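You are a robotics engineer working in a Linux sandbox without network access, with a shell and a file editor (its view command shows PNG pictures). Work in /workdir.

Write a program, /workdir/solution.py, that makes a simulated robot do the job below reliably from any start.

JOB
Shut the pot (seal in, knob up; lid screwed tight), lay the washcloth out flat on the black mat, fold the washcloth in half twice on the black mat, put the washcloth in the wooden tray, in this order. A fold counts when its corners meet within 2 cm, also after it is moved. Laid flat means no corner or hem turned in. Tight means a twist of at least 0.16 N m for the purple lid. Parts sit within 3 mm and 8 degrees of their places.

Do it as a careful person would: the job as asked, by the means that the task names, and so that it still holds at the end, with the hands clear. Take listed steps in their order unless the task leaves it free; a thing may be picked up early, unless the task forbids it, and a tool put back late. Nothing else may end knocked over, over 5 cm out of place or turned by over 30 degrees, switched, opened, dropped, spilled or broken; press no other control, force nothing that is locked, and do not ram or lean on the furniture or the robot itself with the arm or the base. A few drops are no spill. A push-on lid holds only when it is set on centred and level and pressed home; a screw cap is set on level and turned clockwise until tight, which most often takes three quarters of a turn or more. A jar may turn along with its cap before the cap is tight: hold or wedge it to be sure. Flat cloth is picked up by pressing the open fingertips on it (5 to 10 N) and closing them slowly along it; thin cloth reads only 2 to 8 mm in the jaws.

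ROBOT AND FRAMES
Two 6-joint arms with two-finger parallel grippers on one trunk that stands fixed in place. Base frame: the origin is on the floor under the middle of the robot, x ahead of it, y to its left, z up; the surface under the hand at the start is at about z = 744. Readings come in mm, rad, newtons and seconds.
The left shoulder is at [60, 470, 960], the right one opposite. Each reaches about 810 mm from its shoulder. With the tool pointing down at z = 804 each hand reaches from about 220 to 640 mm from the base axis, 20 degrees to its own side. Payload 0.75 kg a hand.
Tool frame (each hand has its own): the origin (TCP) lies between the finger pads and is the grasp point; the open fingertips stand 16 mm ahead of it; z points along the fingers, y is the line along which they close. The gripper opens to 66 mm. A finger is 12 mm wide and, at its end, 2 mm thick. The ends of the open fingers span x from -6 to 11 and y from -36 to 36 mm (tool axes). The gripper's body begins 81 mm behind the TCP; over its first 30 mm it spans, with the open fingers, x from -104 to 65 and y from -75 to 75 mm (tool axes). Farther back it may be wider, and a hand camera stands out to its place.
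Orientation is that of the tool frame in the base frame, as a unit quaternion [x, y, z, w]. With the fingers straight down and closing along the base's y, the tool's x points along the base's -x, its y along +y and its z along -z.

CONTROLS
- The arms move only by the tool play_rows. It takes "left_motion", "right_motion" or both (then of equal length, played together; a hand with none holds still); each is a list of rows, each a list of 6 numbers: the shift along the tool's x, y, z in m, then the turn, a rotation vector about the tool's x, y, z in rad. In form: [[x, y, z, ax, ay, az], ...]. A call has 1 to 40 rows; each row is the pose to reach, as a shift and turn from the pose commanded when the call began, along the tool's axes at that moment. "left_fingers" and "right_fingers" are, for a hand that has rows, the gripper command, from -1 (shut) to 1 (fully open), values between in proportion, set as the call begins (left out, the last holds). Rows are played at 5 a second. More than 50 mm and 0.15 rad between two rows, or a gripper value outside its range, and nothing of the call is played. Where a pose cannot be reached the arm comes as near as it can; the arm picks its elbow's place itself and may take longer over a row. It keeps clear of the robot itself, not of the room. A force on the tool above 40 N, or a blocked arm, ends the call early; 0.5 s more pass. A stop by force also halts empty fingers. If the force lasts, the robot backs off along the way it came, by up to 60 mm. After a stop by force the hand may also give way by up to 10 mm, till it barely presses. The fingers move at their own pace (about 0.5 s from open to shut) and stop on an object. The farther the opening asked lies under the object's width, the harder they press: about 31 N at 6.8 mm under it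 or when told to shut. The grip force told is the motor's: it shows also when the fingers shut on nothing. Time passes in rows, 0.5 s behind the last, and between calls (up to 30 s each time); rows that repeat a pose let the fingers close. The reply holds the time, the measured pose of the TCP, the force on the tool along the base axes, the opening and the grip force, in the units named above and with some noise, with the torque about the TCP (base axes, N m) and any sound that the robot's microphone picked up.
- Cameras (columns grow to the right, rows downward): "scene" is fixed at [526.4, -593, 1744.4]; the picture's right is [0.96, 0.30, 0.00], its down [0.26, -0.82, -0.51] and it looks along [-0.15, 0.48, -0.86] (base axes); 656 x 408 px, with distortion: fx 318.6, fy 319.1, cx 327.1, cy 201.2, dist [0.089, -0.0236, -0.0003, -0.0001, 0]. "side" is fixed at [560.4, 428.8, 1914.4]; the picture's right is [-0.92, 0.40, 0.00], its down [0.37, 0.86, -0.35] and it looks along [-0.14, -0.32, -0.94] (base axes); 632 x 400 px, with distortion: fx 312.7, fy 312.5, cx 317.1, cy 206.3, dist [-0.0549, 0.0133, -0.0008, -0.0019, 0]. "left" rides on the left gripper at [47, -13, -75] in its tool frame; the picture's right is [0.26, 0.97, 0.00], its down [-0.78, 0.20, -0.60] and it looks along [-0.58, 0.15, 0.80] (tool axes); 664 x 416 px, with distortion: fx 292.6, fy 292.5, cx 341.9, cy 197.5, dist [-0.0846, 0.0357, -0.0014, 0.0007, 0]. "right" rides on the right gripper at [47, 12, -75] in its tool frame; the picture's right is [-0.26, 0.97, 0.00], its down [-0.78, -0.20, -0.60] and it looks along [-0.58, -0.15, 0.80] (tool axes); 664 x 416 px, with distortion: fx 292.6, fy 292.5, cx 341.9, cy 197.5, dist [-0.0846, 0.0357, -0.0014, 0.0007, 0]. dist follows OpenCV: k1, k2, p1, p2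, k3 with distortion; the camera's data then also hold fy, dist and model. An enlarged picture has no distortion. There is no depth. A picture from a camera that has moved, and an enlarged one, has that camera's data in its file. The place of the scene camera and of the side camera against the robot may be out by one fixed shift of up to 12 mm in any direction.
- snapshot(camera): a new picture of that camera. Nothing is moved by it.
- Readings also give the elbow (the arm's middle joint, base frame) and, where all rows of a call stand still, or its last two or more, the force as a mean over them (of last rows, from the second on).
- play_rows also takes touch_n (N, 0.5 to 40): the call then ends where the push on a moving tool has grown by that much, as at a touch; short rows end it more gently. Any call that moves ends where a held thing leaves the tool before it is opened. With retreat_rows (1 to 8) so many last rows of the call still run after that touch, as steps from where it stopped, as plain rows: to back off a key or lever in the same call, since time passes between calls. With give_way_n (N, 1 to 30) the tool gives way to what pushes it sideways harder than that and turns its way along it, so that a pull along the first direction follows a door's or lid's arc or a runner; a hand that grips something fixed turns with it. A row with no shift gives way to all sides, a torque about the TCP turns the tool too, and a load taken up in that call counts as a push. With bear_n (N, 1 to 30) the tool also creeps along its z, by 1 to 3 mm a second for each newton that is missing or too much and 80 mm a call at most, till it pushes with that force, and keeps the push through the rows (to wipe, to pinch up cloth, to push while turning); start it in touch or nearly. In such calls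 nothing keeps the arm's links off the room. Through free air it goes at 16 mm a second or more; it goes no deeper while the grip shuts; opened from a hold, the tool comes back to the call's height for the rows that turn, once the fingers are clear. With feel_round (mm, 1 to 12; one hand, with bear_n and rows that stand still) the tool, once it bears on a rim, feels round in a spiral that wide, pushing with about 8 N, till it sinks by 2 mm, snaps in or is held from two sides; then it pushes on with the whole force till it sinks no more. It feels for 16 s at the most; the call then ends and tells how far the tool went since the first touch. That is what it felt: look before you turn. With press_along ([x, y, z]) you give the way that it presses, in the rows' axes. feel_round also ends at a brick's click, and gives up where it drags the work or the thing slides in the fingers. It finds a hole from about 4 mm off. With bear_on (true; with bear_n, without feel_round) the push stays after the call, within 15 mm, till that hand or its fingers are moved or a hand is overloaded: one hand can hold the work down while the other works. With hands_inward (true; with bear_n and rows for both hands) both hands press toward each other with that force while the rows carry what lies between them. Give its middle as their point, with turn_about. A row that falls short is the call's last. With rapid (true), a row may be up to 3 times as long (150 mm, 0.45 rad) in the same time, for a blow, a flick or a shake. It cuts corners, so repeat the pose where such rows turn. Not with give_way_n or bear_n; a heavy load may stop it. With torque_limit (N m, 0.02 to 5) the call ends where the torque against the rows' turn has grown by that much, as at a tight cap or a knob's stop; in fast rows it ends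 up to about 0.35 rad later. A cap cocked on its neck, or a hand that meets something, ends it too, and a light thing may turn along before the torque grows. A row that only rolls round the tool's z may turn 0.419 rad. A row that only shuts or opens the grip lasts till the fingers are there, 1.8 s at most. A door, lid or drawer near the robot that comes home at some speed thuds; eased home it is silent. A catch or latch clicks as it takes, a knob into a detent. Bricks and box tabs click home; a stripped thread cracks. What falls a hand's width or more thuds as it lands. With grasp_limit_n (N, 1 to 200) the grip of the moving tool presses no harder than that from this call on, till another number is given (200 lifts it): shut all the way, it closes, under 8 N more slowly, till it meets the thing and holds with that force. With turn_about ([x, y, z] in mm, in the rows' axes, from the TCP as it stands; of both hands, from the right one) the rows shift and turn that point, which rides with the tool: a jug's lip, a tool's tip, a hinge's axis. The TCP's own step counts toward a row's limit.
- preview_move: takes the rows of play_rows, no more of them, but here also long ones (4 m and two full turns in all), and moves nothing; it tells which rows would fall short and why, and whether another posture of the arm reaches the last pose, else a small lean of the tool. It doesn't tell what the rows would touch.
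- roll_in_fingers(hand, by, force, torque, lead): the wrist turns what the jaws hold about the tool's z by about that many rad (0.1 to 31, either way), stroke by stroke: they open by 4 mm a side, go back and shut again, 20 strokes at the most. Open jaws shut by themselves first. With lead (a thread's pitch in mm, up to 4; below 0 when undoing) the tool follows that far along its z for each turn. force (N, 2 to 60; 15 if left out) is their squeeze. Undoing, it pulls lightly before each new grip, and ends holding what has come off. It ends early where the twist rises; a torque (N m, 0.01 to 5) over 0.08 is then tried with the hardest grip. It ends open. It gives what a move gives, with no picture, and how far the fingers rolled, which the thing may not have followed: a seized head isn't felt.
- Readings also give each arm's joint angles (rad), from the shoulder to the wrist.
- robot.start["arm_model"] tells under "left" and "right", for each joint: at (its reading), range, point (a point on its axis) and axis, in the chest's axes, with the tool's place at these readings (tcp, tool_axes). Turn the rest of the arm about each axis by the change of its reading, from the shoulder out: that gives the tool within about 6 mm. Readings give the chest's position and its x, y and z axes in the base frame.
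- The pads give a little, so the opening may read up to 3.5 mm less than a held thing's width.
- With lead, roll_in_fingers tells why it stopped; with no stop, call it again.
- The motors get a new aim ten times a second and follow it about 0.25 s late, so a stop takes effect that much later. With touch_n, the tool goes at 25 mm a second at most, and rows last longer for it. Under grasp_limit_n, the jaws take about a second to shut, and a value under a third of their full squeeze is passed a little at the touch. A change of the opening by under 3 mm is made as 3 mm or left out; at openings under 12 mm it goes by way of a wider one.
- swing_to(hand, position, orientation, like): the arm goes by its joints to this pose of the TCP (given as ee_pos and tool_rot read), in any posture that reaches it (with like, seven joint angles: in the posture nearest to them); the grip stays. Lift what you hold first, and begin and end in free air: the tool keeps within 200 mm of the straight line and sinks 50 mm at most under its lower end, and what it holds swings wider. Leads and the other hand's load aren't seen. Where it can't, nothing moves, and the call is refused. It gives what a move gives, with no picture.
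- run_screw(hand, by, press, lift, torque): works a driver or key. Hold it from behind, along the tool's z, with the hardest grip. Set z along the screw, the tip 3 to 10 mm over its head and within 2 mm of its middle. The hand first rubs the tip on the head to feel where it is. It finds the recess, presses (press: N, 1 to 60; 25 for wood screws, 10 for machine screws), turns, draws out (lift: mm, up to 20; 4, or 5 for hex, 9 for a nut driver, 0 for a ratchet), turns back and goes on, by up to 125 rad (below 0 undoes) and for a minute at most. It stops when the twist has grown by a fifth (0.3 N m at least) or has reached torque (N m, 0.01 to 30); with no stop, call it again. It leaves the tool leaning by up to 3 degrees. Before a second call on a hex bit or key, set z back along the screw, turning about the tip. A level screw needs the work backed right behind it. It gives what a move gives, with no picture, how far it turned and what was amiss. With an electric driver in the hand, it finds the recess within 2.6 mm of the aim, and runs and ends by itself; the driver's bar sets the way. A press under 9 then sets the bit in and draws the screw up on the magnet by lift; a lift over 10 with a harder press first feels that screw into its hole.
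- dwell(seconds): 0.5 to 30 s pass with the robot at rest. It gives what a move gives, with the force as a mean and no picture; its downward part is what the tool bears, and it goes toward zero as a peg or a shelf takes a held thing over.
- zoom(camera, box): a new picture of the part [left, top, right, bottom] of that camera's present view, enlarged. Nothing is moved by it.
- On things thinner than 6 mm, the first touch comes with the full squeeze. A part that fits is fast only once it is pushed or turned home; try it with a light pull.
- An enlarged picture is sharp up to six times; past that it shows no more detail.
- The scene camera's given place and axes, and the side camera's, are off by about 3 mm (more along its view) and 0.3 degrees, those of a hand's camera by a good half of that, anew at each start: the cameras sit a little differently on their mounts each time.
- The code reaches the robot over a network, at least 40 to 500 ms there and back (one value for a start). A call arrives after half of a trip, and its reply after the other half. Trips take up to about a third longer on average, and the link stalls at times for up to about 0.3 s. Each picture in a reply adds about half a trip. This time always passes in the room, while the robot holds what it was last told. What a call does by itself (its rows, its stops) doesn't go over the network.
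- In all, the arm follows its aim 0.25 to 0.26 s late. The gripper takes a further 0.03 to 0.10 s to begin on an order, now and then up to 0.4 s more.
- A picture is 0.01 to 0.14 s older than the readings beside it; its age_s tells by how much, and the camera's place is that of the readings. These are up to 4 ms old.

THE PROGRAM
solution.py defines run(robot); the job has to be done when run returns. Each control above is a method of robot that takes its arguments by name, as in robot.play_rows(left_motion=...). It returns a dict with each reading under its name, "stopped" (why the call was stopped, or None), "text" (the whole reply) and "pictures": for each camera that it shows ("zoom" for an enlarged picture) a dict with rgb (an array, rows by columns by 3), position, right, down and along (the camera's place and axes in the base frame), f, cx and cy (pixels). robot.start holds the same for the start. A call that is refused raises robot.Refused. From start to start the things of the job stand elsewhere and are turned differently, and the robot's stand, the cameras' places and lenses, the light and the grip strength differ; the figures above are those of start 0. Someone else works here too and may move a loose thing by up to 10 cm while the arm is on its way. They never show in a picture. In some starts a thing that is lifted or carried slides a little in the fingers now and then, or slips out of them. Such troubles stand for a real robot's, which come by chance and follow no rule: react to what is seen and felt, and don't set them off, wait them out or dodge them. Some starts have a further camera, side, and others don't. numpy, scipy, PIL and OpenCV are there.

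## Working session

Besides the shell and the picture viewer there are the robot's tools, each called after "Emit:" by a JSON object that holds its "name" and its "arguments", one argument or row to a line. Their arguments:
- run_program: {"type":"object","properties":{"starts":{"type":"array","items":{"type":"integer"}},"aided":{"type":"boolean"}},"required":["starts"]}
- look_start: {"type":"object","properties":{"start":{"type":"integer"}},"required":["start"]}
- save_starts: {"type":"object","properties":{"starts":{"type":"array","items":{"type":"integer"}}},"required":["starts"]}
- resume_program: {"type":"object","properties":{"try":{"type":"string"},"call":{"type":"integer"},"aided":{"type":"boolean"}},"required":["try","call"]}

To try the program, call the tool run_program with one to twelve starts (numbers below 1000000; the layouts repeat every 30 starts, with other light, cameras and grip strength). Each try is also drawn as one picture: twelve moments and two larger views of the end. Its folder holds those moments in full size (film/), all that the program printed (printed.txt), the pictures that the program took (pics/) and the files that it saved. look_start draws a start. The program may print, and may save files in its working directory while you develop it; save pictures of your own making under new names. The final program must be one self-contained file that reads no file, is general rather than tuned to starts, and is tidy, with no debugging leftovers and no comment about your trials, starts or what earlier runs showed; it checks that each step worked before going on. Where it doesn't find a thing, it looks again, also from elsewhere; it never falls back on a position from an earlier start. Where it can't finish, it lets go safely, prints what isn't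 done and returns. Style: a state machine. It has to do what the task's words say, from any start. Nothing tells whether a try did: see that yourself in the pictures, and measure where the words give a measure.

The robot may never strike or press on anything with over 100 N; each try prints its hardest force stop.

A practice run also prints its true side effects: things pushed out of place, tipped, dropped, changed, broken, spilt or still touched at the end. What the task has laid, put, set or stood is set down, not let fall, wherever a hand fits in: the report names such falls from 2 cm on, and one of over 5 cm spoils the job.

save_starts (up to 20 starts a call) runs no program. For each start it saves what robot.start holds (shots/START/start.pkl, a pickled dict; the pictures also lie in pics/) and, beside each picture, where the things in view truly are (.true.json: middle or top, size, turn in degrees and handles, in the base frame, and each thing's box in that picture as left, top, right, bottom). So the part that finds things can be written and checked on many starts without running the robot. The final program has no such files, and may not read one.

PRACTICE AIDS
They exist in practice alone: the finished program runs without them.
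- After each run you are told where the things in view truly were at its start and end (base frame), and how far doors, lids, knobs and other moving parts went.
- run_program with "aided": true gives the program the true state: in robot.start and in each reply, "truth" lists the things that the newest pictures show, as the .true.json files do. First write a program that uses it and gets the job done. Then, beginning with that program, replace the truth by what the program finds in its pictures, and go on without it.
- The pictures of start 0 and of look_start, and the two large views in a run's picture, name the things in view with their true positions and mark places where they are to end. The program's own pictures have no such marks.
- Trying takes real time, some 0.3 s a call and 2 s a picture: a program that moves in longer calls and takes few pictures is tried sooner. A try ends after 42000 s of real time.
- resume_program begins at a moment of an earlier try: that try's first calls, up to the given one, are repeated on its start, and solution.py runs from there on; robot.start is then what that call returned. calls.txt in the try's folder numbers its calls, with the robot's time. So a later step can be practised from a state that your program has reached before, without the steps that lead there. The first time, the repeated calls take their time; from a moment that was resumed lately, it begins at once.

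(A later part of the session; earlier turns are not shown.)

```bash
cd /workdir && cat src/20_picture.py src/30_arm.py
```

```text
class Picture:
    """A camera picture. Its colours are (blue, green, light) log ratios to the table's."""

    def __init__(self, data, table_colour=None):
        self.rgb = np.asarray(data["rgb"])
        self.pose = Pose(data["position"], np.column_stack([data[k] for k in ("right", "down", "along")]))
        self.focal = np.array([data["f"], data.get("fy", data["f"])], float)
        self.centre = np.array([data["cx"], data["cy"]], float)
        self.distortion = np.array(data.get("dist", np.zeros(5)), float)
        self.size = np.array(self.rgb.shape[1::-1])
        smooth = cv2.GaussianBlur(self.rgb.astype(np.float32), (0, 0), 0.8) + 3
        red, green, blue = np.log(smooth).transpose(2, 0, 1)
        colour = np.dstack([blue - red, green - (red + blue) / 2, np.log(smooth.mean(axis=2))])
        if table_colour is None:
            lit = colour[colour[..., 2] > np.log(45)]
            table_colour = np.median(lit[lit[:, 0] > np.percentile(lit[:, 0], 98) - 0.15], axis=0)
        self.table_colour = table_colour
        self.colour = (colour - table_colour).astype(np.float32)
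        self.hidden = np.zeros(self.rgb.shape[:2], np.float32)

    def project(self, points, pose=None):
        """Pixels of base-frame points; far outside the picture for those out of view."""
        pose = pose or self.pose
        local = (np.asarray(points, float) - pose.p) @ pose.R
        depth = np.maximum(local[..., 2], 1e-3)
        x, y = np.clip(local[..., 0] / depth, -2, 2), np.clip(local[..., 1] / depth, -2, 2)
        k1, k2, p1, p2, k3 = self.distortion
        r2 = x * x + y * y
        gain = np.maximum(1 + r2 * (k1 + r2 * (k2 + r2 * k3)), 0.7)
        bent = np.stack([x * gain + 2 * p1 * x * y + p2 * (r2 + 2 * x * x),
                         y * gain + 2 * p2 * x * y + p1 * (r2 + 2 * y * y)], axis=-1)
        return self.centre + self.focal * bent

    def rays(self, pixels):
        pixels = np.asarray(pixels, float)
        bent = ((pixels - self.centre) / self.focal).reshape(-1, 1, 2)
        straight = cv2.undistortPoints(bent, np.eye(3), self.distortion).reshape(pixels.shape)
        return unit(at_height(straight, 1.0) @ self.pose.R.T)

    def on_plane(self, pixels, z):
        rays = self.rays(pixels)
        return self.pose.p + rays * ((z - self.pose.p[2]) / np.minimum(rays[..., 2:], -1e-3))

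    def holds(self, pixels, margin=0):
        return ((pixels >= margin) & (pixels <= self.size - 1 - margin)).all(axis=-1)

    def sample(self, pixels, image=None):
        """Colours at a two-dimensional array of pixels; NaN outside the picture."""
        image = self.colour if image is None else image
        pixels = np.asarray(pixels, np.float32)
        return cv2.remap(image, pixels[..., 0], pixels[..., 1], cv2.INTER_LINEAR, borderValue=(np.nan,) * 4)


class Plan:
    """A level grid on which pictures are laid out as seen from above."""

    def __init__(self, centre, half, step):
        half = np.broadcast_to(half, 2)
        self.corner = np.asarray(centre, float)[:2] + half
        self.step = float(step)
        self.shape = tuple(np.round(2 * half / step).astype(int) + 1)
        rows, columns = np.indices(self.shape)
        self.xy = self.place(np.dstack([columns, rows]))

    def place(self, cells):
        return self.corner - self.step * np.asarray(cells, float)[..., ::-1]

    def cell(self, xy):
        return ((self.corner - np.asarray(xy, float)[..., :2]) / self.step)[..., ::-1]

    def draw(self, picture, z, image=None):
        return picture.sample(picture.project(at_height(self.xy, z)), image)


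def disc(radius):
    size = 2 * int(round(radius)) + 1
    return cv2.getStructuringElement(cv2.MORPH_ELLIPSE, (size, size))


def is_table(colour):
    return (colour[..., 0] > -0.15) & (colour[..., 1] > -0.15) & (colour[..., 2] > -0.9)


def is_mat(colour):
    return (np.abs(colour[..., 0] + 0.34) < 0.15) & (np.abs(colour[..., 2] + 0.45) < 0.5)


class Rectangle:
    """A level frame: a middle and a turn."""

    def __init__(self, centre, yaw=0.0):
        self.centre = np.asarray(centre, float)
        self.yaw = float(yaw)
        self.axes = np.array([heading(yaw), across(heading(yaw))])

    def place(self, local):
        return self.centre + np.asarray(local, float) @ self.axes

    def local(self, xy):
        return (np.asarray(xy, float)[..., :2] - self.centre) @ self.axes.T


class Mat(Rectangle):
    def holds(self, xy, margin=0.0):
        return bool((np.abs(self.local(xy)) < MAT_HALF - margin).all())

    def outline(self, per_side=40):
        """Points along the edge and the outward direction at each."""
        along = np.linspace(-0.96, 0.96, per_side)[:, None]
        normals = np.array([[1.0, 0], [-1, 0], [0, 1], [0, -1]])
        points = np.concatenate([(n + along * across(n)) * MAT_HALF for n in normals])
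        return self.place(points), np.repeat(normals, per_side, axis=0) @ self.axes

    def match_edge(self, picture, reach):
        """Outline points that show as a step from mat to table within reach pixels."""
        points, outward = self.outline()
        facing = ((picture.pose.p[:2] - points) * outward).sum(axis=1) > 0
        points = at_height(points, np.where(facing, TABLE_Z, MAT_Z))
        pixels = picture.project(points)
        normals = across(unit(picture.project(points + at_height(across(outward), 0.0)) - pixels))
        normals *= np.sign(((picture.project(points + at_height(outward, 0.0)) - pixels) * normals).sum(axis=1))[:, None]
        offsets = np.arange(-reach - 4, reach + 4.1, 0.5)
        colour = picture.sample(pixels[:, None] + normals[:, None] * offsets[:, None])
        mat, table, blue = is_mat(colour), is_table(colour), colour[..., 0]
        middle = (blue[:, :-16] + blue[:, 16:]) / 2
        before, after = blue[:, 8:-8] - middle, blue[:, 9:-7] - middle
        step = mat[:, :-16] & mat[:, 2:-14] & table[:, 14:-2] & table[:, 16:] & (before <= 0) & (after > 0)
        step &= blue[:, 16:] - blue[:, :-16] > 0.2
        nearest = np.argmin(np.where(step, np.abs(offsets[8:-8]), np.inf), axis=1)
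        rows = np.flatnonzero(step.any(axis=1) & picture.holds(pixels, -reach))
        k = nearest[rows]
        offset = offsets[k + 8] + 0.5 * before[rows, k] / (before[rows, k] - after[rows, k])
        return EdgeMatch(picture, points[rows], pixels[rows] + normals[rows] * offset[:, None], normals[rows])


class EdgeMatch:
    def __init__(self, picture, points, pixels, normals):
        self.picture, self.points, self.pixels, self.normals = picture, points, pixels, normals

    def misses(self, pose):
        return ((self.picture.project(self.points, pose) - self.pixels) * self.normals).sum(axis=1)


def robust_fit(misses, spread, start=None, scale=1.0, rounds=6):
    """Parameters, a priori 0 +- spread, that bring misses(parameters) to 0 but for outliers."""
    spread = np.asarray(spread, float)
    x = np.zeros(len(spread)) if start is None else start / spread
    for _ in range(rounds):
        r = misses(x * spread)
        jacobian = np.column_stack([(misses((x + d) * spread) - r) / 1e-3 for d in 1e-3 * np.eye(len(x))])
        step = np.zeros(len(x))
        for width in (8 * scale, 3 * scale, scale, scale):
            weighted = jacobian.T / (scale ** 2 * (1 + ((r + jacobian @ step) / width) ** 2))
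            step = -np.linalg.solve(weighted @ jacobian + np.eye(len(x)), weighted @ r + x)
        x += step
        if np.abs(step).max() < 0.01:
            break
    return x * spread


def find_mat(picture):
    """The mat is the rectangle without table colour that has table colour all round."""
    plan = Plan([550, 0], [600, 700], 5)
    table = is_table(plan.draw(picture, MAT_Z)).astype(np.float32)

    def total(margin):
        size = (np.round((MAT_HALF + margin) / plan.step).astype(int) * 2 + 1)[::-1]
        return cv2.boxFilter(table, -1, tuple(size), normalize=False, borderType=cv2.BORDER_CONSTANT)

    score = total(20) - 2 * total(0) - 0.3 * total(-20)
    score /= 8 * MAT_HALF.mean() * 20 / plan.step ** 2
    best = np.unravel_index(np.argmax(score), score.shape)
    if score[best] < 0.3:
        return None
    mat = Mat(plan.xy[best])
    for reach in (8, 4):
        match = mat.match_edge(picture, reach)
        if len(match.points) < 50:
            return None
        origin = at_height(mat.centre, 0.0)

        def misses(x):
            motion = Pose(origin + [x[0], x[1], 0], turn(x[2] * UP)) @ Pose(-origin, np.eye(3))
            return match.misses(motion.inverse() @ picture.pose)

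        x = robust_fit(misses, [20, 20, 0.05])
        mat = Mat(mat.centre + x[:2], mat.yaw + x[2])
    return mat


def table_ends(pictures, mat):
    """How far the table goes ahead and to the left; walls may stand there."""
    plan = Plan(mat.centre, [500, 900], 4)
    points = []
    for picture in pictures:
        table = cv2.morphologyEx(is_table(plan.draw(picture, TABLE_Z)).astype(np.uint8), cv2.MORPH_OPEN, disc(2))
        labels, statistics = cv2.connectedComponentsWithStats(table)[1:3]
        points.append(plan.xy[(labels > 0) & (statistics[labels, cv2.CC_STAT_AREA] * plan.step ** 2 > 15000)])
    return np.percentile(np.concatenate(points), 99.8, axis=0)


class Arm:
    """One arm: its geometry, its calibration and the play that friction gives its joints."""

    PLAY = np.array([1.2, 10.5, 6.5, 0.8, 3.2, 2.4]) / 1000
    STIFFNESS = np.array([72, 265, 227, 47, 78, 12]) * 1000.0
    # Joint offsets, sag, shoulder shift, link lengths, and the camera mount's turn and shift.
    SPREAD = np.r_[0.02, 0.015, 0.015, 0.06, 0.06, 0.08, [0.008] * 3, 10, 10, 5, 2.5, 2.5, [0.005] * 3, [1.5] * 3]
    STRETCH = 575.0
    BODY = np.array([[x, y, z] for x, y in ((-104, -35), (-104, 35), (65, -40), (65, 40), (0, -75), (0, 75))
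                     for z in (-81, -140)], float)

    def __init__(self, name, start):
        model = start["arm_model"][name]
        points = np.array(model["point"], float)
        self.name = name
        self.side = 1.0 if name == LEFT else -1.0
        self.shoulder = np.array(start["chest position"]) + points[1]
        self.upper, self.fore = length(points[3] - points[1]), length(points[5] - points[3])
        self.hand = length(model["tcp"] - points[5])
        self.calibration = np.zeros(len(self.SPREAD))
        self.lag = np.zeros(6)
        self.strain = np.zeros(6)
        self.fingers = None
        self.walls = np.full(2, np.inf)
        self.read(start)
        self.mount = self.reading.inverse() @ Picture(start["pictures"][name]).pose

    def read(self, reply):
        rotation = Rotation.from_quat(reply[self.name + "_tool_rot"]).as_matrix()
        self.reading = Pose(reply[self.name + "_ee_pos"], rotation)
        self.opening = reply[self.name + "_opening"]
        self.force = np.array(reply.get(self.name + "_mean force", reply[self.name + "_force"]))
        self.moment = np.array(reply[self.name + "_moment"])

    @property
    def pose(self):
        return self.true_pose(self.reading)

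    def wrist(self, pose):
        return pose.p - self.hand * pose.R[:, 2]

    def joints(self, pose):
        """The six joint axes, and a point on each, with the tool at this pose."""
        wrist = self.wrist(pose)
        span = wrist - self.shoulder
        pitch = unit([-span[1], span[0], 0.0])
        distance = min(length(span), self.upper + self.fore - 1)
        bend = np.arccos((self.upper ** 2 + distance ** 2 - self.fore ** 2) / (2 * self.upper * distance))
        elbow = self.shoulder + self.upper * turn(-bend * pitch) @ unit(span)
        forearm = unit(wrist - elbow)
        axes = np.array([UP, pitch, pitch, forearm, unit(np.cross(forearm, pose.R[:, 2])), pose.R[:, 2]])
        return axes, np.array([self.shoulder, self.shoulder, elbow, wrist, wrist, wrist])

    def jacobian(self, pose):
        axes, points = self.joints(pose)
        return np.hstack([axes, np.cross(axes, pose.p - points)]).T

    def true_pose(self, reading, calibration=None, joints=None):
        x = self.calibration if calibration is None else calibration
        axes, points = joints or self.joints(reading)
        load = (points[3] + reading.p) / 2
        levers = (np.cross(load - points, -UP) * axes).sum(axis=1) / 400
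        angles = x[:6] + np.array([0, x[6], x[7], x[8], x[8], 0]) * levers
        p, R = reading.p, reading.R
        for axis, point, angle in zip(axes[::-1], points[::-1], angles[::-1]):
            joint = turn(axis * angle)
            p, R = point + joint @ (p - point), joint @ R
        return Pose(p + x[9:12] + x[12] * unit(points[2] - points[1]) + x[13] * axes[3], R)

    def reading_for(self, pose):
        reading = pose
        for _ in range(3):
            reading = reading @ self.true_pose(reading).inverse() @ pose
        return reading

    def true_mount(self, calibration=None):
        x = self.calibration if calibration is None else calibration
        return self.mount.twisted(x[14:20])

    def place_picture(self, picture):
        """Gives a picture from this hand its calibrated pose."""
        if not hasattr(picture, "reading"):
            picture.reading = picture.pose @ self.mount.inverse()
        picture.tool = self.true_pose(picture.reading)
        picture.pose = picture.tool @ self.true_mount()

    def calibrate(self, pictures, mat, reaches):
        """Fits the calibration to the mat's edges; returns how many edge points agree."""
        joints = [self.joints(picture.reading) for picture in pictures]
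        for reach in reaches:
            matches = [mat.match_edge(picture, reach) for picture in pictures]

            def misses(x):
                mount = self.true_mount(x)
                return np.concatenate([match.misses(self.true_pose(match.picture.reading, x, j) @ mount)
                                       for match, j in zip(matches, joints)])

            self.calibration = robust_fit(misses, self.SPREAD, self.calibration, max(1.5, reach / 8), rounds=3)
            for picture in pictures:
                self.place_picture(picture)
        errors = np.abs(misses(self.calibration))
        log("calibrate", self.name, len(errors), (errors < 1.5).sum(), np.median(errors).round(2), np.degrees(self.calibration[:9]), self.calibration[9:14], np.degrees(self.calibration[14:17]), self.calibration[17:])  # DEV
        return int((errors < 1.5).sum())

    def reaches(self, pose, stretch=None):
        axes, points = self.joints(pose)
        span = points[3] - self.shoulder
        roll = np.arccos(np.clip(axes[4] @ pose.R[:, 1], -1, 1))
        bend = np.arccos(axes[3] @ axes[5])
        body = pose.p + self.BODY @ pose.R.T
        return (length(span) < (stretch or self.STRETCH) and length(span[:2]) > 120
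                and points[2, 2] - self.shoulder[2] > 0.18 * self.upper
                and 0.3 < bend < 2.05 and roll < 2.8 and axes[4] @ axes[1] > 0.3
                and (body[:, :2] < self.walls - 8).all() and body[:, 2].min() > MAT_Z + 15)

    def balls(self):
        """Centres and radii of balls that fill the arm as it stands."""
        pose = self.pose
        points = self.joints(pose)[1]
        chain = [(points[1], 70), (points[2], 65), (points[3], 60), (pose.p - 120 * pose.R[:, 2], 105),
                 (pose.p - 45 * pose.R[:, 2], 55), (pose.tip, 8 + self.opening / 2)]
        return [(a + (b - a) * t, r + (s - r) * t)
                for (a, r), (b, s) in zip(chain, chain[1:]) for t in np.linspace(0, 1, 8)]

    def azimuth(self, point):
        return bearing(np.asarray(point)[:2] - self.shoulder[:2])

    def roll(self, pose):
        """The hand's yaw, were it not leaning, from the arm's own heading."""
        upright = turn(tilt_of(pose.R) * unit(np.cross(pose.R[:, 2], -UP))) @ pose.R
        return wrap(bearing(-upright[:, 0]) - self.azimuth(pose.p))

    def pushing(self, pose, force):
        """The pose to aim at for the soft joints to push with this force at the fingertips of pose."""
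        jacobian = self.jacobian(pose)
        torques = jacobian.T @ np.r_[np.cross(pose.tip - pose.p, force), force]
        return pose.twisted(jacobian @ (torques / self.STIFFNESS))

    @property
    def aim(self):
        """Where the hand would be if it touched nothing."""
        return self.true_pose(self.reading.twisted(self.strain))

    @property
    def command(self):
        """What the motors were last told, as a reading."""
        free = self.reading.twisted(self.strain)
        return free.twisted(self.jacobian(free) @ self.lag)

    def rows(self, poses):
        """Rows that lead through these poses, with each joint's play taken up, and the play that is left."""
        previous, command = self.reading.twisted(self.strain), self.command
        lag, rows = self.lag, [np.zeros(6)]
        for pose in poses:
            reading = self.reading_for(pose)
            jacobian = self.jacobian(reading)
            change = np.linalg.lstsq(jacobian, previous.twist_to(reading), rcond=None)[0]
            lag = np.clip(lag + change * self.PLAY / 0.0006, -self.PLAY, self.PLAY)
            row = command.inverse() @ reading.twisted(jacobian @ lag)
            spin = rotation_vector(row.R)
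            spin += 2 * np.pi * unit(spin) * np.round((rows[-1][3:] - spin) @ unit(spin) / (2 * np.pi))
            step = np.r_[row.p / 1000, spin] - rows[-1]
            rows.append(rows[-1] + step / max(1, length(step[:3]) / 0.049, length(step[3:]) / 0.147))
            previous = reading
        return np.round(rows[1:], 5).tolist(), lag


class Rig:
    """The robot: calibrated moves and pictures."""

    def __init__(self, robot):
        self.robot = robot
        self.left, self.right = Arm(LEFT, robot.start), Arm(RIGHT, robot.start)
        self.arms = (self.left, self.right)
        self.first = {name: Picture(data) for name, data in robot.start["pictures"].items()}
        self.fixed = {name: picture.pose for name, picture in self.first.items() if name not in (LEFT, RIGHT)}
        self.reply = robot.start

    def other(self, arm):
        return self.right if arm is self.left else self.left

    def call(self, control, **arguments):
        try:
            self.reply = getattr(self.robot, control)(**arguments)
        except self.robot.Refused as refusal:
            raise Trouble(f"{control} was refused: {refusal}") from refusal
        note_reply(control, arguments, self.reply)  # DEV
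        if LEFT + "_ee_pos" in self.reply:
            for arm in self.arms:
                arm.read(self.reply)
        return self.reply

    def play(self, paths, openings=None, touching=False, **options):
        """Plays a pose a row for each arm in paths; returns why it stopped early, if it did."""
        count = max(len(path) for path in paths.values())
        for first in range(0, count, 40):
            arguments, lags, ends = dict(options), {}, {}
            for arm, path in paths.items():
                poses = (path + path[-1:] * (count - len(path)))[first:first + 40]
                arguments[arm.name + "_motion"], lags[arm] = arm.rows(poses)
                ends[arm] = arm.reading_for(poses[-1])
                if openings and arm in openings:
                    arguments[arm.name + "_fingers"] = float(np.clip(2 * openings[arm] / FULL_OPENING - 1, -1, 1))
            reply = self.call("play_rows", **arguments)
            stopped = reply["stopped"] or next((key for key in reply if "out of reach" in key), None)
            for arm in paths:
                note_lag(arm, lags[arm], ends[arm], paths[arm], touching or stopped)  # DEV
                if not stopped:
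                    arm.lag, arm.strain = lags[arm], touching * arm.reading.twist_to(ends[arm])
                elif "row's line" in stopped:
                    arm.lag = lags[arm]
                else:
                    arm.lag, arm.strain = np.zeros(6), np.zeros(6)
            if stopped:
                return stopped
        return None

    def move(self, goals, speed=170.0, rest=0, **options):
        """Leads each arm in straight legs through its goal or list of goals, all in step."""
        legs = {arm: [arm.aim] + (goal if isinstance(goal, list) else [goal]) for arm, goal in goals.items()}
        count = max(len(stops) for stops in legs.values())
        paths = {arm: [] for arm in goals}
        for k in range(1, count):
            starts = {arm: stops[min(k - 1, len(stops) - 1)] for arm, stops in legs.items()}
            twists = {arm: starts[arm].twist_to(stops[min(k, len(stops) - 1)]) for arm, stops in legs.items()}
            rows = max(max(length(t[3:]) / (speed / 5), length(t[:3]) / 0.12) for t in twists.values())
            rows = max(1, int(np.ceil(rows)))
            for arm in goals:
                paths[arm] += [starts[arm].twisted(twists[arm] * i / rows) for i in range(1, rows + 1)]
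        return self.play({arm: path + path[-1:] * rest for arm, path in paths.items()}, **options)

    def settle(self, arm, pose, tolerance=1.2, **options):
        """Moves the hand to pose and corrects what it falls short by."""
        for _ in range(3):
            stopped = self.move({arm: pose}, rest=2, **options)
            log("   settle", arm.pose.twist_to(pose)[3:], np.degrees(arm.pose.twist_to(pose)[:3]))  # DEV
            if stopped or length(arm.pose.p - pose.p) < tolerance:
                break
        return stopped

    def press(self, arm, pose, force):
        """Presses down on what the hand meets at pose, till about that force is read."""
        asked = 0.4 * force
        for _ in range(6):
            stopped = self.move({arm: arm.pushing(pose, -asked * UP)}, speed=40, rest=2, touching=True)
            log("   press", asked, arm.force, pose.twist_to(arm.pose)[3:])  # DEV
            if stopped or force - arm.force[2] < 2.0:
                break
            asked += 0.55 * (force - arm.force[2])
        return stopped

    def ease(self, arms):
        """Takes the push off without moving the hands."""
        motions = {}
        for arm in arms:
            row = arm.command.inverse() @ arm.reading
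            whole = np.r_[row.p / 1000, rotation_vector(row.R)]
            motions[arm.name + "_motion"] = [(whole * share).tolist() for share in (0.25, 0.5, 0.75, 1.0)]
            arm.lag, arm.strain = np.zeros(6), np.zeros(6)
        self.call("play_rows", **motions)

    def shut(self, arms, force=200, rows=3):
        """Shuts the fingers where they stand."""
        aims = {arm: arm.reading.twisted(arm.strain) for arm in arms}
        self.still(arms, rows, {arm: 0 for arm in arms}, grasp_limit_n=force)
        for arm in arms:
            arm.strain = arm.reading.twist_to(aims[arm])

    def still(self, arms, rows=1, openings=None, **options):
        """Rows that stand still, to work the fingers or to bear on something."""
        for arm in arms:
            options[arm.name + "_motion"] = [[0.0] * 6] * rows
            if openings and arm in openings:
                options[arm.name + "_fingers"] = float(np.clip(2 * openings[arm] / FULL_OPENING - 1, -1, 1))
        return self.call("play_rows", **options)["stopped"]

    def look(self, camera, box=None):
        """A picture, enlarged if a box is given, with its calibrated pose."""
        if box is None:
            data = self.call("snapshot", camera=camera)["pictures"][camera]
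        else:
            data = self.call("zoom", camera=camera, box=[int(round(v)) for v in box])["pictures"]["zoom"]
        picture = Picture(data, self.first[camera].table_colour)
        if camera in self.fixed:
            picture.pose = self.fixed[camera]
        else:
            getattr(self, camera).place_picture(picture)
        self.mark_hidden(camera, picture)
        note_picture(camera, picture)  # DEV
        return picture

    def mark_hidden(self, camera, picture):
        """Marks the pixels in which the robot itself shows."""
        picture.hidden = np.zeros(picture.rgb.shape[:2], np.float32)
        for arm in self.arms:
            if arm.name != camera:
                for centre, radius in arm.balls():
                    depth = (centre - picture.pose.p) @ picture.pose.R[:, 2]
                    if depth > radius:
                        pixel = picture.project(centre).astype(int).tolist()
                        cv2.circle(picture.hidden, pixel, int(picture.focal[0] * radius / depth), 1.0, -1)
            elif arm.fingers is not None:
                pixels = np.indices(picture.size).T
                whole = self.first[camera].project(picture.pose.p + picture.rays(pixels), picture.pose)
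                picture.hidden = np.fmax(picture.hidden, picture.sample(whole, arm.fingers))

    def look_at(self, camera, points):
        """The part of a camera's view that holds these points, enlarged."""
        first = self.first[camera]
        if camera in self.fixed:
            pose = self.fixed[camera]
        else:
            pose = getattr(self, camera).pose @ getattr(self, camera).true_mount()
        pixels = np.clip(first.project(points, pose), 0, first.size)
        low, high = pixels.min(axis=0), pixels.max(axis=0)
        if (high - low).min() < 12:
            return self.look(camera)
        return self.look(camera, np.r_[low, high])
```

```bash
cd /workdir && cat src/40_survey.py src/50_rounds.py src/55_pot.py
```

```text
def within_reach(arm, pose):
    """The pose, drawn in towards the shoulder as far as it needs to be."""
    for _ in range(40):
        if length(arm.wrist(pose) - arm.shoulder) < arm.STRETCH - 15:
            break
        pose = pose.shifted(-10 * at_height(heading(arm.azimuth(pose.p)), 0.0))
    return pose


def lifted(arm, z):
    """The hand's pose, raised to z if it is lower."""
    here = arm.pose
    return within_reach(arm, Pose(at_height(here.p, max(here.p[2], z)), here.R))


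def halfway(arm, first, second):
    """Halfway from one pose to the other, turning the way that the wrist can."""
    middle = (first.p + second.p) / 2
    yaw = arm.azimuth(middle) + (arm.roll(first) + arm.roll(second)) / 2
    lean = unit(first.R[:, 2] + second.R[:, 2])
    return Pose(middle, tool_axes(yaw, np.arccos(-lean[2]), bearing(lean)))


def aim_pose(arm, eye, target):
    """The camera stands at eye and sees target between the open fingers."""
    sight = unit([0, 0, FINGER_TIP] - arm.mount.p)
    side = unit(np.cross(sight, np.cross([0, 1, 0], sight)))
    line = unit(target - eye)
    axes = tool_axes(bearing(line), np.arccos(-line[2])) @ np.array([np.cross(side, sight), side, sight])
    return Pose(eye - axes @ arm.mount.p, axes)


def watch_pose(arm, target, distance=540.0):
    """The camera sees target from this distance, from as steeply above as it can."""
    target = at_height(target, MAT_Z)
    for slant in np.arange(0.2, 1.3, 0.04):
        pose = aim_pose(arm, target - distance * tool_axes(arm.azimuth(target), slant)[:, 2], target)
        if arm.reaches(pose, arm.STRETCH - 15):
            break
    return pose


def rest_pose(arm):
    return Pose(arm.shoulder + [230, -arm.side * 30, 60], tool_axes(-arm.side * 0.15))


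def park(rig, arms=None):
    """Up first, then back beside the shoulder, where no view of the table is blocked."""
    rig.move({arm: [lifted(arm, 880), rest_pose(arm)] for arm in arms or rig.arms}, speed=200)


# Places from the mat's middle (y to the arm's own side), height, yaw and tilt in degrees.
SURVEY_VIEWS = ((-200, 330, 990, -50, -15), (-200, 150, 1010, -25, -10), (-230, 150, 900, 10, 15),
                (-60, 160, 890, -50, 30), (20, 230, 960, -115, 20), (-120, 260, 930, -80, 0))


def finger_mask(pictures):
    """Pixels that are dark in all of a hand's pictures."""
    light = np.sort([picture.colour[..., 2] for picture in pictures], axis=0)[-2]
    return cv2.dilate((light < -0.85).astype(np.uint8), disc(5)).astype(np.float32)


def calibrate_arms(rig, mat):
    pictures = {arm: [] for arm in rig.arms}
    for x, y, z, yaw, tilt in SURVEY_VIEWS:
        goals = {}
        for arm in rig.arms:
            place = at_height(mat.place([x, arm.side * y]), z)
            axes = tool_axes(arm.side * np.radians(yaw), np.radians(tilt), arm.azimuth(place))
            goals[arm] = within_reach(arm, Pose(place, axes))
        rig.move(goals, speed=200, rest=2)
        for arm in rig.arms:
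            pictures[arm].append(rig.look(arm.name))
    for arm in rig.arms:
        arm.fingers = finger_mask(pictures[arm])
    return all([arm.calibrate(pictures[arm], mat, (60, 40, 20, 10, 5)) > 150 for arm in rig.arms])


def edge_field(picture, blur):
    """Each edge's direction as a doubled angle, of length 1 along the edge's ridge."""
    colour = cv2.GaussianBlur(picture.colour, (0, 0), blur)
    gx, gy = (cv2.Sobel(colour, -1, *order) / 8 for order in ((1, 0), (0, 1)))
    strength = cv2.dilate((gx * gx + gy * gy).sum(axis=2), disc(1.5 * blur + 1)) + (0.02 / (blur + 0.8)) ** 2
    return np.dstack([(gx * gx - gy * gy).sum(axis=2), (2 * gx * gy).sum(axis=2)]) / strength[..., None]


class Round:
    """A round thing, known by the colour of its face and by level circles (radius, height over its foot)."""

    RING = at_height(heading(np.linspace(0, 2 * np.pi, 60, endpoint=False)).T, 0.0)

    def __init__(self, name, circles, face_height, has_colour):
        self.name, self.circles, self.face_height, self.has_colour = name, circles, face_height, has_colour
        self.radius, self.height = circles[0]

    def box(self, foot, margin):
        return np.concatenate([foot + self.RING * (self.radius + margin) + z * UP for z in (0, self.height)])

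    def fit(self, picture, foot, reach, step, rise=0.0):
        """The foot within reach, and within rise in height, at which the circles lie best on edges; how well they do."""
        sight = foot + self.height * UP - picture.pose.p
        field = edge_field(picture, max(0.6, 0.8 * step * picture.focal[0] / length(sight)))
        shifts = np.arange(-reach, reach + 0.01, step)
        x, y, z = np.meshgrid(shifts, shifts, np.arange(-rise, rise + 0.01, 2 * step))
        feet = foot + np.column_stack([x.ravel(), y.ravel(), 0 * z.ravel()]) + z.reshape(-1, 1) * sight / sight[2]
        score = -0.01 * np.abs(z.ravel())
        for radius, height in self.circles:
            circle = radius * self.RING + height * UP
            pixels = picture.project(foot + circle)
            nx, ny = across(unit(np.roll(pixels, 1, axis=0) - np.roll(pixels, -1, axis=0))).T
            found = np.nan_to_num(picture.sample(picture.project(feet[:, None] + circle), field))
            score += (found[..., 0] * (nx * nx - ny * ny) + found[..., 1] * 2 * nx * ny).mean(axis=1) / len(self.circles)
        return feet[np.argmax(score)], float(score.max())

    def coloured(self, picture, foot, has_colour=None):
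        """The share of the face that has the thing's colour, or another."""
        face = foot + self.face_height * UP + np.array([9, 12, 15])[:, None, None] * self.RING
        return float((has_colour or self.has_colour)(picture.sample(picture.project(face))).mean())

    def measure(self, picture, foot, reach=14.0, rise=0.0, held=False):
        """The foot's exact place in a close picture; None if the thing is not near there."""
        foot = self.fit(picture, foot, reach, 1.0, rise)[0]
        foot, score = self.fit(picture, foot, 1.5, 0.25, 2.0)
        log("measure", self.name, foot, round(score, 2), round(self.coloured(picture, foot), 2))  # DEV
        dump_round(self, picture, foot)  # DEV
        if held:
            return foot if score > 0.22 else None
        return foot if score > 0.4 and self.coloured(picture, foot) > 0.3 else None

    def spot(self, picture, plan, elsewhere=()):
        """The foot's place in a picture from afar, but for those ruled out; None if the thing does not show."""
        face = self.has_colour(plan.draw(picture, TABLE_Z + self.face_height)).astype(np.float32)
        inner, outer = (cv2.blur(face, (int(size / plan.step),) * 2) for size in (28, 90))
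        likeness = inner - outer
        best, best_score = None, 0.45
        for _ in range(6):
            cell = np.unravel_index(np.argmax(likeness), likeness.shape)
            if likeness[cell] < 0.25:
                break
            likeness[np.linalg.norm(plan.xy - plan.xy[cell], axis=2) < 35] = 0
            foot = self.fit(picture, at_height(plan.xy[cell], TABLE_Z), 15.0, 1.5)[0]
            foot, score = self.fit(picture, foot, 1.5, 0.5)
            _DEV.setdefault('spots', []).append((foot, score, self.coloured(picture, foot)))  # DEV
            if (score > best_score and self.coloured(picture, foot) > 0.6
                    and all(length(foot - place) > 25 for place in elsewhere)):
                best, best_score = foot, score
        return best


def is_white(colour):
    return (np.abs(colour[..., 0] + 0.42) < 0.21) & (np.abs(colour[..., 1]) < 0.12) & (colour[..., 2] > -0.75)


def is_purple(colour):
    return colour[..., 1] < -0.17


def is_butter(colour):
    return (np.abs(colour[..., 0] + 0.9) < 0.27) & (np.abs(colour[..., 1] - 0.08) < 0.12)


SEAL = Round("seal", ((20.6, 2.0),), 2.0, is_white)
LID = Round("lid", ((26.9, 21.0),), 21.0, is_purple)
POT = Round("pot", ((24.3, 52.0), (21.0, 50.5)), 43.0, lambda colour: is_white(colour) | is_butter(colour))
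CAPPED_POT = Round("capped pot", ((26.9, 66.0),), 66.0, is_purple)


class PotWork:
    """Finds, carries and fits the pot's parts with the left hand."""

    TRAVEL_Z = TABLE_Z + 105
    # Where to look, from the mat's middle.
    SEARCH = ((-110, 330), (-110, 520), (-110, 140), (90, 330), (90, 520), (90, 140), (-200, 420), (-110, -40))
    # From the TCP to where the camera sees the pot past a held part.
    ASIDE = np.array([28.0, 72.0, 0.0])
    KNOB_WIDTH, KNOB_HEIGHT, SEAL_DEPTH = 12.4, 12.0, 6.0
    LID_WIDTH, LID_DEPTH, THREAD_PITCH = 55.0, 5.0, 4.0
    SPREAD, TIGHT, HARD_PRESS = 38.0, 0.2, 32.5
    ROOM_TO_TURN = 105.0

    def __init__(self, rig, mat):
        self.rig, self.mat, self.arm = rig, mat, rig.left
        self.overviews = []
        self.pot = None
        self.taken_from = None

    def travel(self, pose, opening=None):
        """Up, across above everything on the table, and down to pose."""
        high = [end.shifted(max(0.0, self.TRAVEL_Z - end.tip[2]) * UP) for end in (self.arm.pose, pose)]
        return self.rig.move({self.arm: [high[0], halfway(self.arm, *high), high[1], pose]}, rest=2,
                             openings=None if opening is None else {self.arm: opening})

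    def sightings(self, part):
        """Places where the part seems to stand: first in the pictures at hand, then in new ones."""
        plan, tried = Plan(self.mat.place([30, 280]), [300, 380], 2), []
        for source in self.overviews[::-1][:3] + [self.mat.place(place) for place in self.SEARCH]:
            if not isinstance(source, Picture):
                self.rig.move({self.arm: [lifted(self.arm, 860), watch_pose(self.arm, source, 400)]},
                              speed=200, rest=2, openings={self.arm: FULL_OPENING})
                source = self.rig.look(self.arm.name)
                self.overviews.append(source)
            foot = part.spot(source, plan, tried)
            log("spot", part.name, foot)  # DEV
            if foot is not None:
                tried.append(foot)
                yield foot, source

    def grip_axes(self, part, foot, picture=None):
        """The hand's axes that keep it clear of the walls, and the fingers clear of what the picture shows."""
        around = np.array([[x, side * (part.radius + y), 0.0]
                           for x in (-12, 0, 12) for y in range(6, 46, 4) for side in (-1, 1)])
        for tilt in (0.0, -0.15, -0.3, -0.45):
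            choices = []
            for change in np.arange(-2.4, 2.41, 0.1):
                yaw, cost = self.arm.azimuth(foot) + change, 0.3 * abs(change)
                if picture is not None:
                    colour = picture.sample(picture.project(foot + around @ tool_axes(yaw).T)[None])
                    cost += 4 * (~(is_table(colour) | (colour[..., 2] < -0.3) & ~is_purple(colour))).mean()
                if self.arm.reaches(Pose.with_tip(foot, tool_axes(yaw, tilt))):
                    choices.append((cost, yaw))
            if choices:
                log("grip yaw", np.degrees(min(choices)[1]), "tilt", tilt, "cost", min(choices)[0])  # DEV
                return tool_axes(min(choices)[1], tilt)
        raise Trouble(f"the {part.name} is out of reach")

    def measure(self, part, foot, **options):
        self.close_up = self.rig.look_at(self.arm.name, part.box(foot, 14))
        return part.measure(self.close_up, foot, **options)

    def hover(self, part, known=None):
        """Brings the open hand over the part, trying a known place first; returns the part's exact place."""
        for foot, picture in chain([] if known is None else [(known, None)], self.sightings(part)):
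            above = foot + (part.height + 30) * UP
            if length(self.arm.pose.tip - above) > 12 or self.arm.opening < FULL_OPENING - 5:
                self.travel(Pose.with_tip(above, self.grip_axes(part, foot, picture)), FULL_OPENING)
            foot = self.measure(part, at_height(foot, TABLE_Z), rise=2.0)
            if foot is not None:
                return foot
        raise Trouble(f"the {part.name} was not found")

    def grasp(self, foot, axes, clear_height, grip_height, width):
        """Shuts the fingers on a round thing at grip_height over its foot; returns the foot in the tool frame."""
        arm, rig = self.arm, self.rig
        grip = Pose.with_tip(foot + grip_height * UP, axes)
        above = grip.shifted((clear_height - grip_height + 6) * UP)
        rig.move({arm: [halfway(arm, arm.pose, above.shifted(20 * UP)), above.shifted(20 * UP), above]},
                 speed=100, rest=2, openings={arm: width + 18})
        if rig.settle(arm, grip, 2.0, speed=50) or arm.pose.p[2] - grip.p[2] > 4:
            raise Trouble("the fingers came down on something")
        rig.shut([arm])
        log("   shut", arm.opening)  # DEV
        if abs(arm.opening + 1.5 - width) > 4:
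            raise Trouble("the fingers did not close on the part")
        return arm.pose.R.T @ (foot - arm.pose.p)

    def pick(self, part, grip_height, width):
        held = self.grasp(self.hover(part), self.arm.pose.R, part.height, grip_height, width)
        self.taken_from = self.arm.pose
        return held

    def let_go(self, opening=FULL_OPENING):
        self.rig.ease([self.arm])
        self.rig.still([self.arm], 2, {self.arm: opening})
        self.rig.move({self.arm: self.arm.pose.shifted(42 * UP)}, speed=80, rest=1)
        self.taken_from = None

    def put_back(self):
        """Sets a part that is still in the fingers down where it was taken."""
        if self.taken_from is not None and self.arm.opening > 6:
            self.travel(self.taken_from.shifted(25 * UP))
            self.rig.move({self.arm: self.taken_from}, speed=30, rest=1, touching=True)
        self.let_go(min(FULL_OPENING, self.arm.opening + 12))

    def bring(self, part, held):
        """Carries the held part to just over the pot; returns the pose in which its foot is level with the rim."""
        arm, rig = self.arm, self.rig
        start = arm.pose.R
        for change in sorted(np.arange(-2.4, 2.41, 0.1), key=abs):
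            axes = turn((arm.azimuth(self.pot) + change - bearing(-start[:, 0])) * UP) @ start
            over = Pose(self.pot + (POT.height + 22) * UP - axes @ held, axes)
            aside = over.shifted(-at_height(axes @ self.ASIDE, 0.0))
            if arm.reaches(over.shifted(-40 * UP)) and arm.reaches(aside):
                break
        else:
            raise Trouble("the pot is out of reach")
        if self.travel(aside):
            raise Trouble(f"the {part.name} did not get to the pot")
        foot = self.measure(part, arm.pose.p + arm.pose.R @ held, reach=6.0, rise=6.0, held=True)
        if foot is None:
            raise Trouble(f"the {part.name} does not sit in the fingers")
        log("held", held, arm.pose.R.T @ (foot - arm.pose.p))  # DEV
        held = arm.pose.R.T @ (foot - arm.pose.p)
        pot = self.measure(POT, self.pot)
        if pot is None:
            raise Trouble("the pot has moved")
        self.pot = pot
        level = Pose(pot + POT.height * UP - axes @ held, axes)
        rig.move({arm: [level.shifted(22 * UP), level.shifted(8 * UP)]}, speed=80, rest=2)
        if rig.settle(arm, level.shifted(3 * UP), speed=40):
            raise Trouble(f"the {part.name} did not get to the pot")
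        return level

    def find_open_pot(self):
        """Looks into the pot; True if the seal is not in it."""
        self.pot = self.hover(POT, self.pot)
        return POT.coloured(self.close_up, self.pot, is_butter) > POT.coloured(self.close_up, self.pot, is_white)

    def insert_seal(self):
        level = self.bring(SEAL, self.pick(SEAL, 4.5, self.KNOB_WIDTH))
        seat = level.shifted(-self.SEAL_DEPTH * UP)
        self.rig.move({self.arm: seat}, speed=25, rest=1, touching=True)
        self.rig.press(self.arm, seat, 16)
        self.let_go(24)

    def press_seal(self):
        """Presses on the knob with the shut fingers and so feels whether the seal is home."""
        arm, rig = self.arm, self.rig
        top = self.pot + (POT.height - self.SEAL_DEPTH + self.KNOB_HEIGHT) * UP
        touch = Pose(top - arm.pose.R @ lowest_nip(tilt_of(arm.pose.R)), arm.pose.R)
        rig.move({arm: touch.shifted(12 * UP)}, speed=80, rest=2, openings={arm: 0})
        rig.settle(arm, touch.shifted(6 * UP), 1.8, speed=40)
        rig.press(arm, touch, self.HARD_PRESS)
        rise = arm.pose.p[2] - touch.p[2]
        log("knob rise", rise)  # DEV
        self.let_go(0)
        if rise > 3.2:
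            raise Trouble("the seal is not home")

    def make_room(self):
        """Shifts the pot from a wall that would keep the hand from turning."""
        shift = at_height(np.minimum(self.arm.walls - self.ROOM_TO_TURN - self.pot[:2], 0.0), 0.0)
        if length(shift) > 5:
            self.grasp(self.hover(POT, self.pot), self.arm.pose.R, POT.height + 8, 28.0, self.LID_WIDTH - 1)
            start = self.arm.pose
            self.rig.move({self.arm: [start.shifted(4 * UP), start.shifted(shift + 4 * UP), start.shifted(shift)]},
                          speed=50, rest=2)
            self.let_go()
            self.pot = self.hover(POT, self.pot + shift)

    def set_lid_on(self):
        level = self.bring(LID, self.pick(LID, 6.0, self.LID_WIDTH))
        seat = level.shifted(-self.LID_DEPTH * UP)
        self.rig.move({self.arm: seat}, speed=25, rest=1, touching=True)
        self.rig.press(self.arm, seat, 10)
        log("lid rise", self.arm.pose.p[2] - seat.p[2])  # DEV
        if self.arm.pose.p[2] - seat.p[2] > 2.8:
            raise Trouble("the lid did not go over the neck")
        self.let_go()

    def free_rolls(self, tip):
        """The longest run of angles from the arm's own heading, clockwise, at which the hand has room."""
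        runs = [[]]
        for change in np.arange(2.4, -2.41, -0.12):
            if self.arm.reaches(Pose.with_tip(tip, tool_axes(self.arm.azimuth(tip) + change))):
                runs[-1].append(change)
            else:
                runs.append([])
        if max(map(len, runs)) < 5:
            raise Trouble("there is no room to turn the lid")
        return max(runs, key=len)

    def turn_lid(self):
        """One clockwise stroke with the spread fingertips on the lid, pressing so that the pot stays.

        Returns how far it turned and whether the lid came tight."""
        arm, rig = self.arm, self.rig
        self.pot = self.hover(CAPPED_POT, self.pot)
        top = self.pot + CAPPED_POT.height * UP
        rolls = self.free_rolls(top)
        touch = Pose.with_tip(top, tool_axes(arm.azimuth(top) + rolls[0]))
        above = touch.shifted(25 * UP)
        rig.move({arm: [halfway(arm, arm.pose, above), above]}, openings={arm: self.SPREAD})
        rig.settle(arm, touch.shifted(6 * UP), 1.5, speed=50)
        if rig.press(arm, touch, self.HARD_PRESS):
            raise Trouble("the fingertips did not come to bear on the lid")
        pushed, first = arm.aim, arm.roll(arm.pose)
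        path = [Pose(pushed.p - self.THREAD_PITCH * angle / (2 * np.pi) * UP, pushed.R @ turn(angle * UP))
                for angle in rolls[0] - np.array(rolls[1:])]
        z0 = arm.pose.tip[2]  # DEV
        stopped = rig.play({arm: path}, touching=True, torque_limit=self.TIGHT)
        turned = first - arm.roll(arm.pose)
        log("stroke", np.degrees(turned), arm.force, arm.moment * 100, z0, arm.pose.tip - self.pot)  # DEV
        self.pot = at_height(arm.pose.tip, TABLE_Z)
        self.let_go(self.SPREAD)
        return turned, "torque" in (stopped or "")
```

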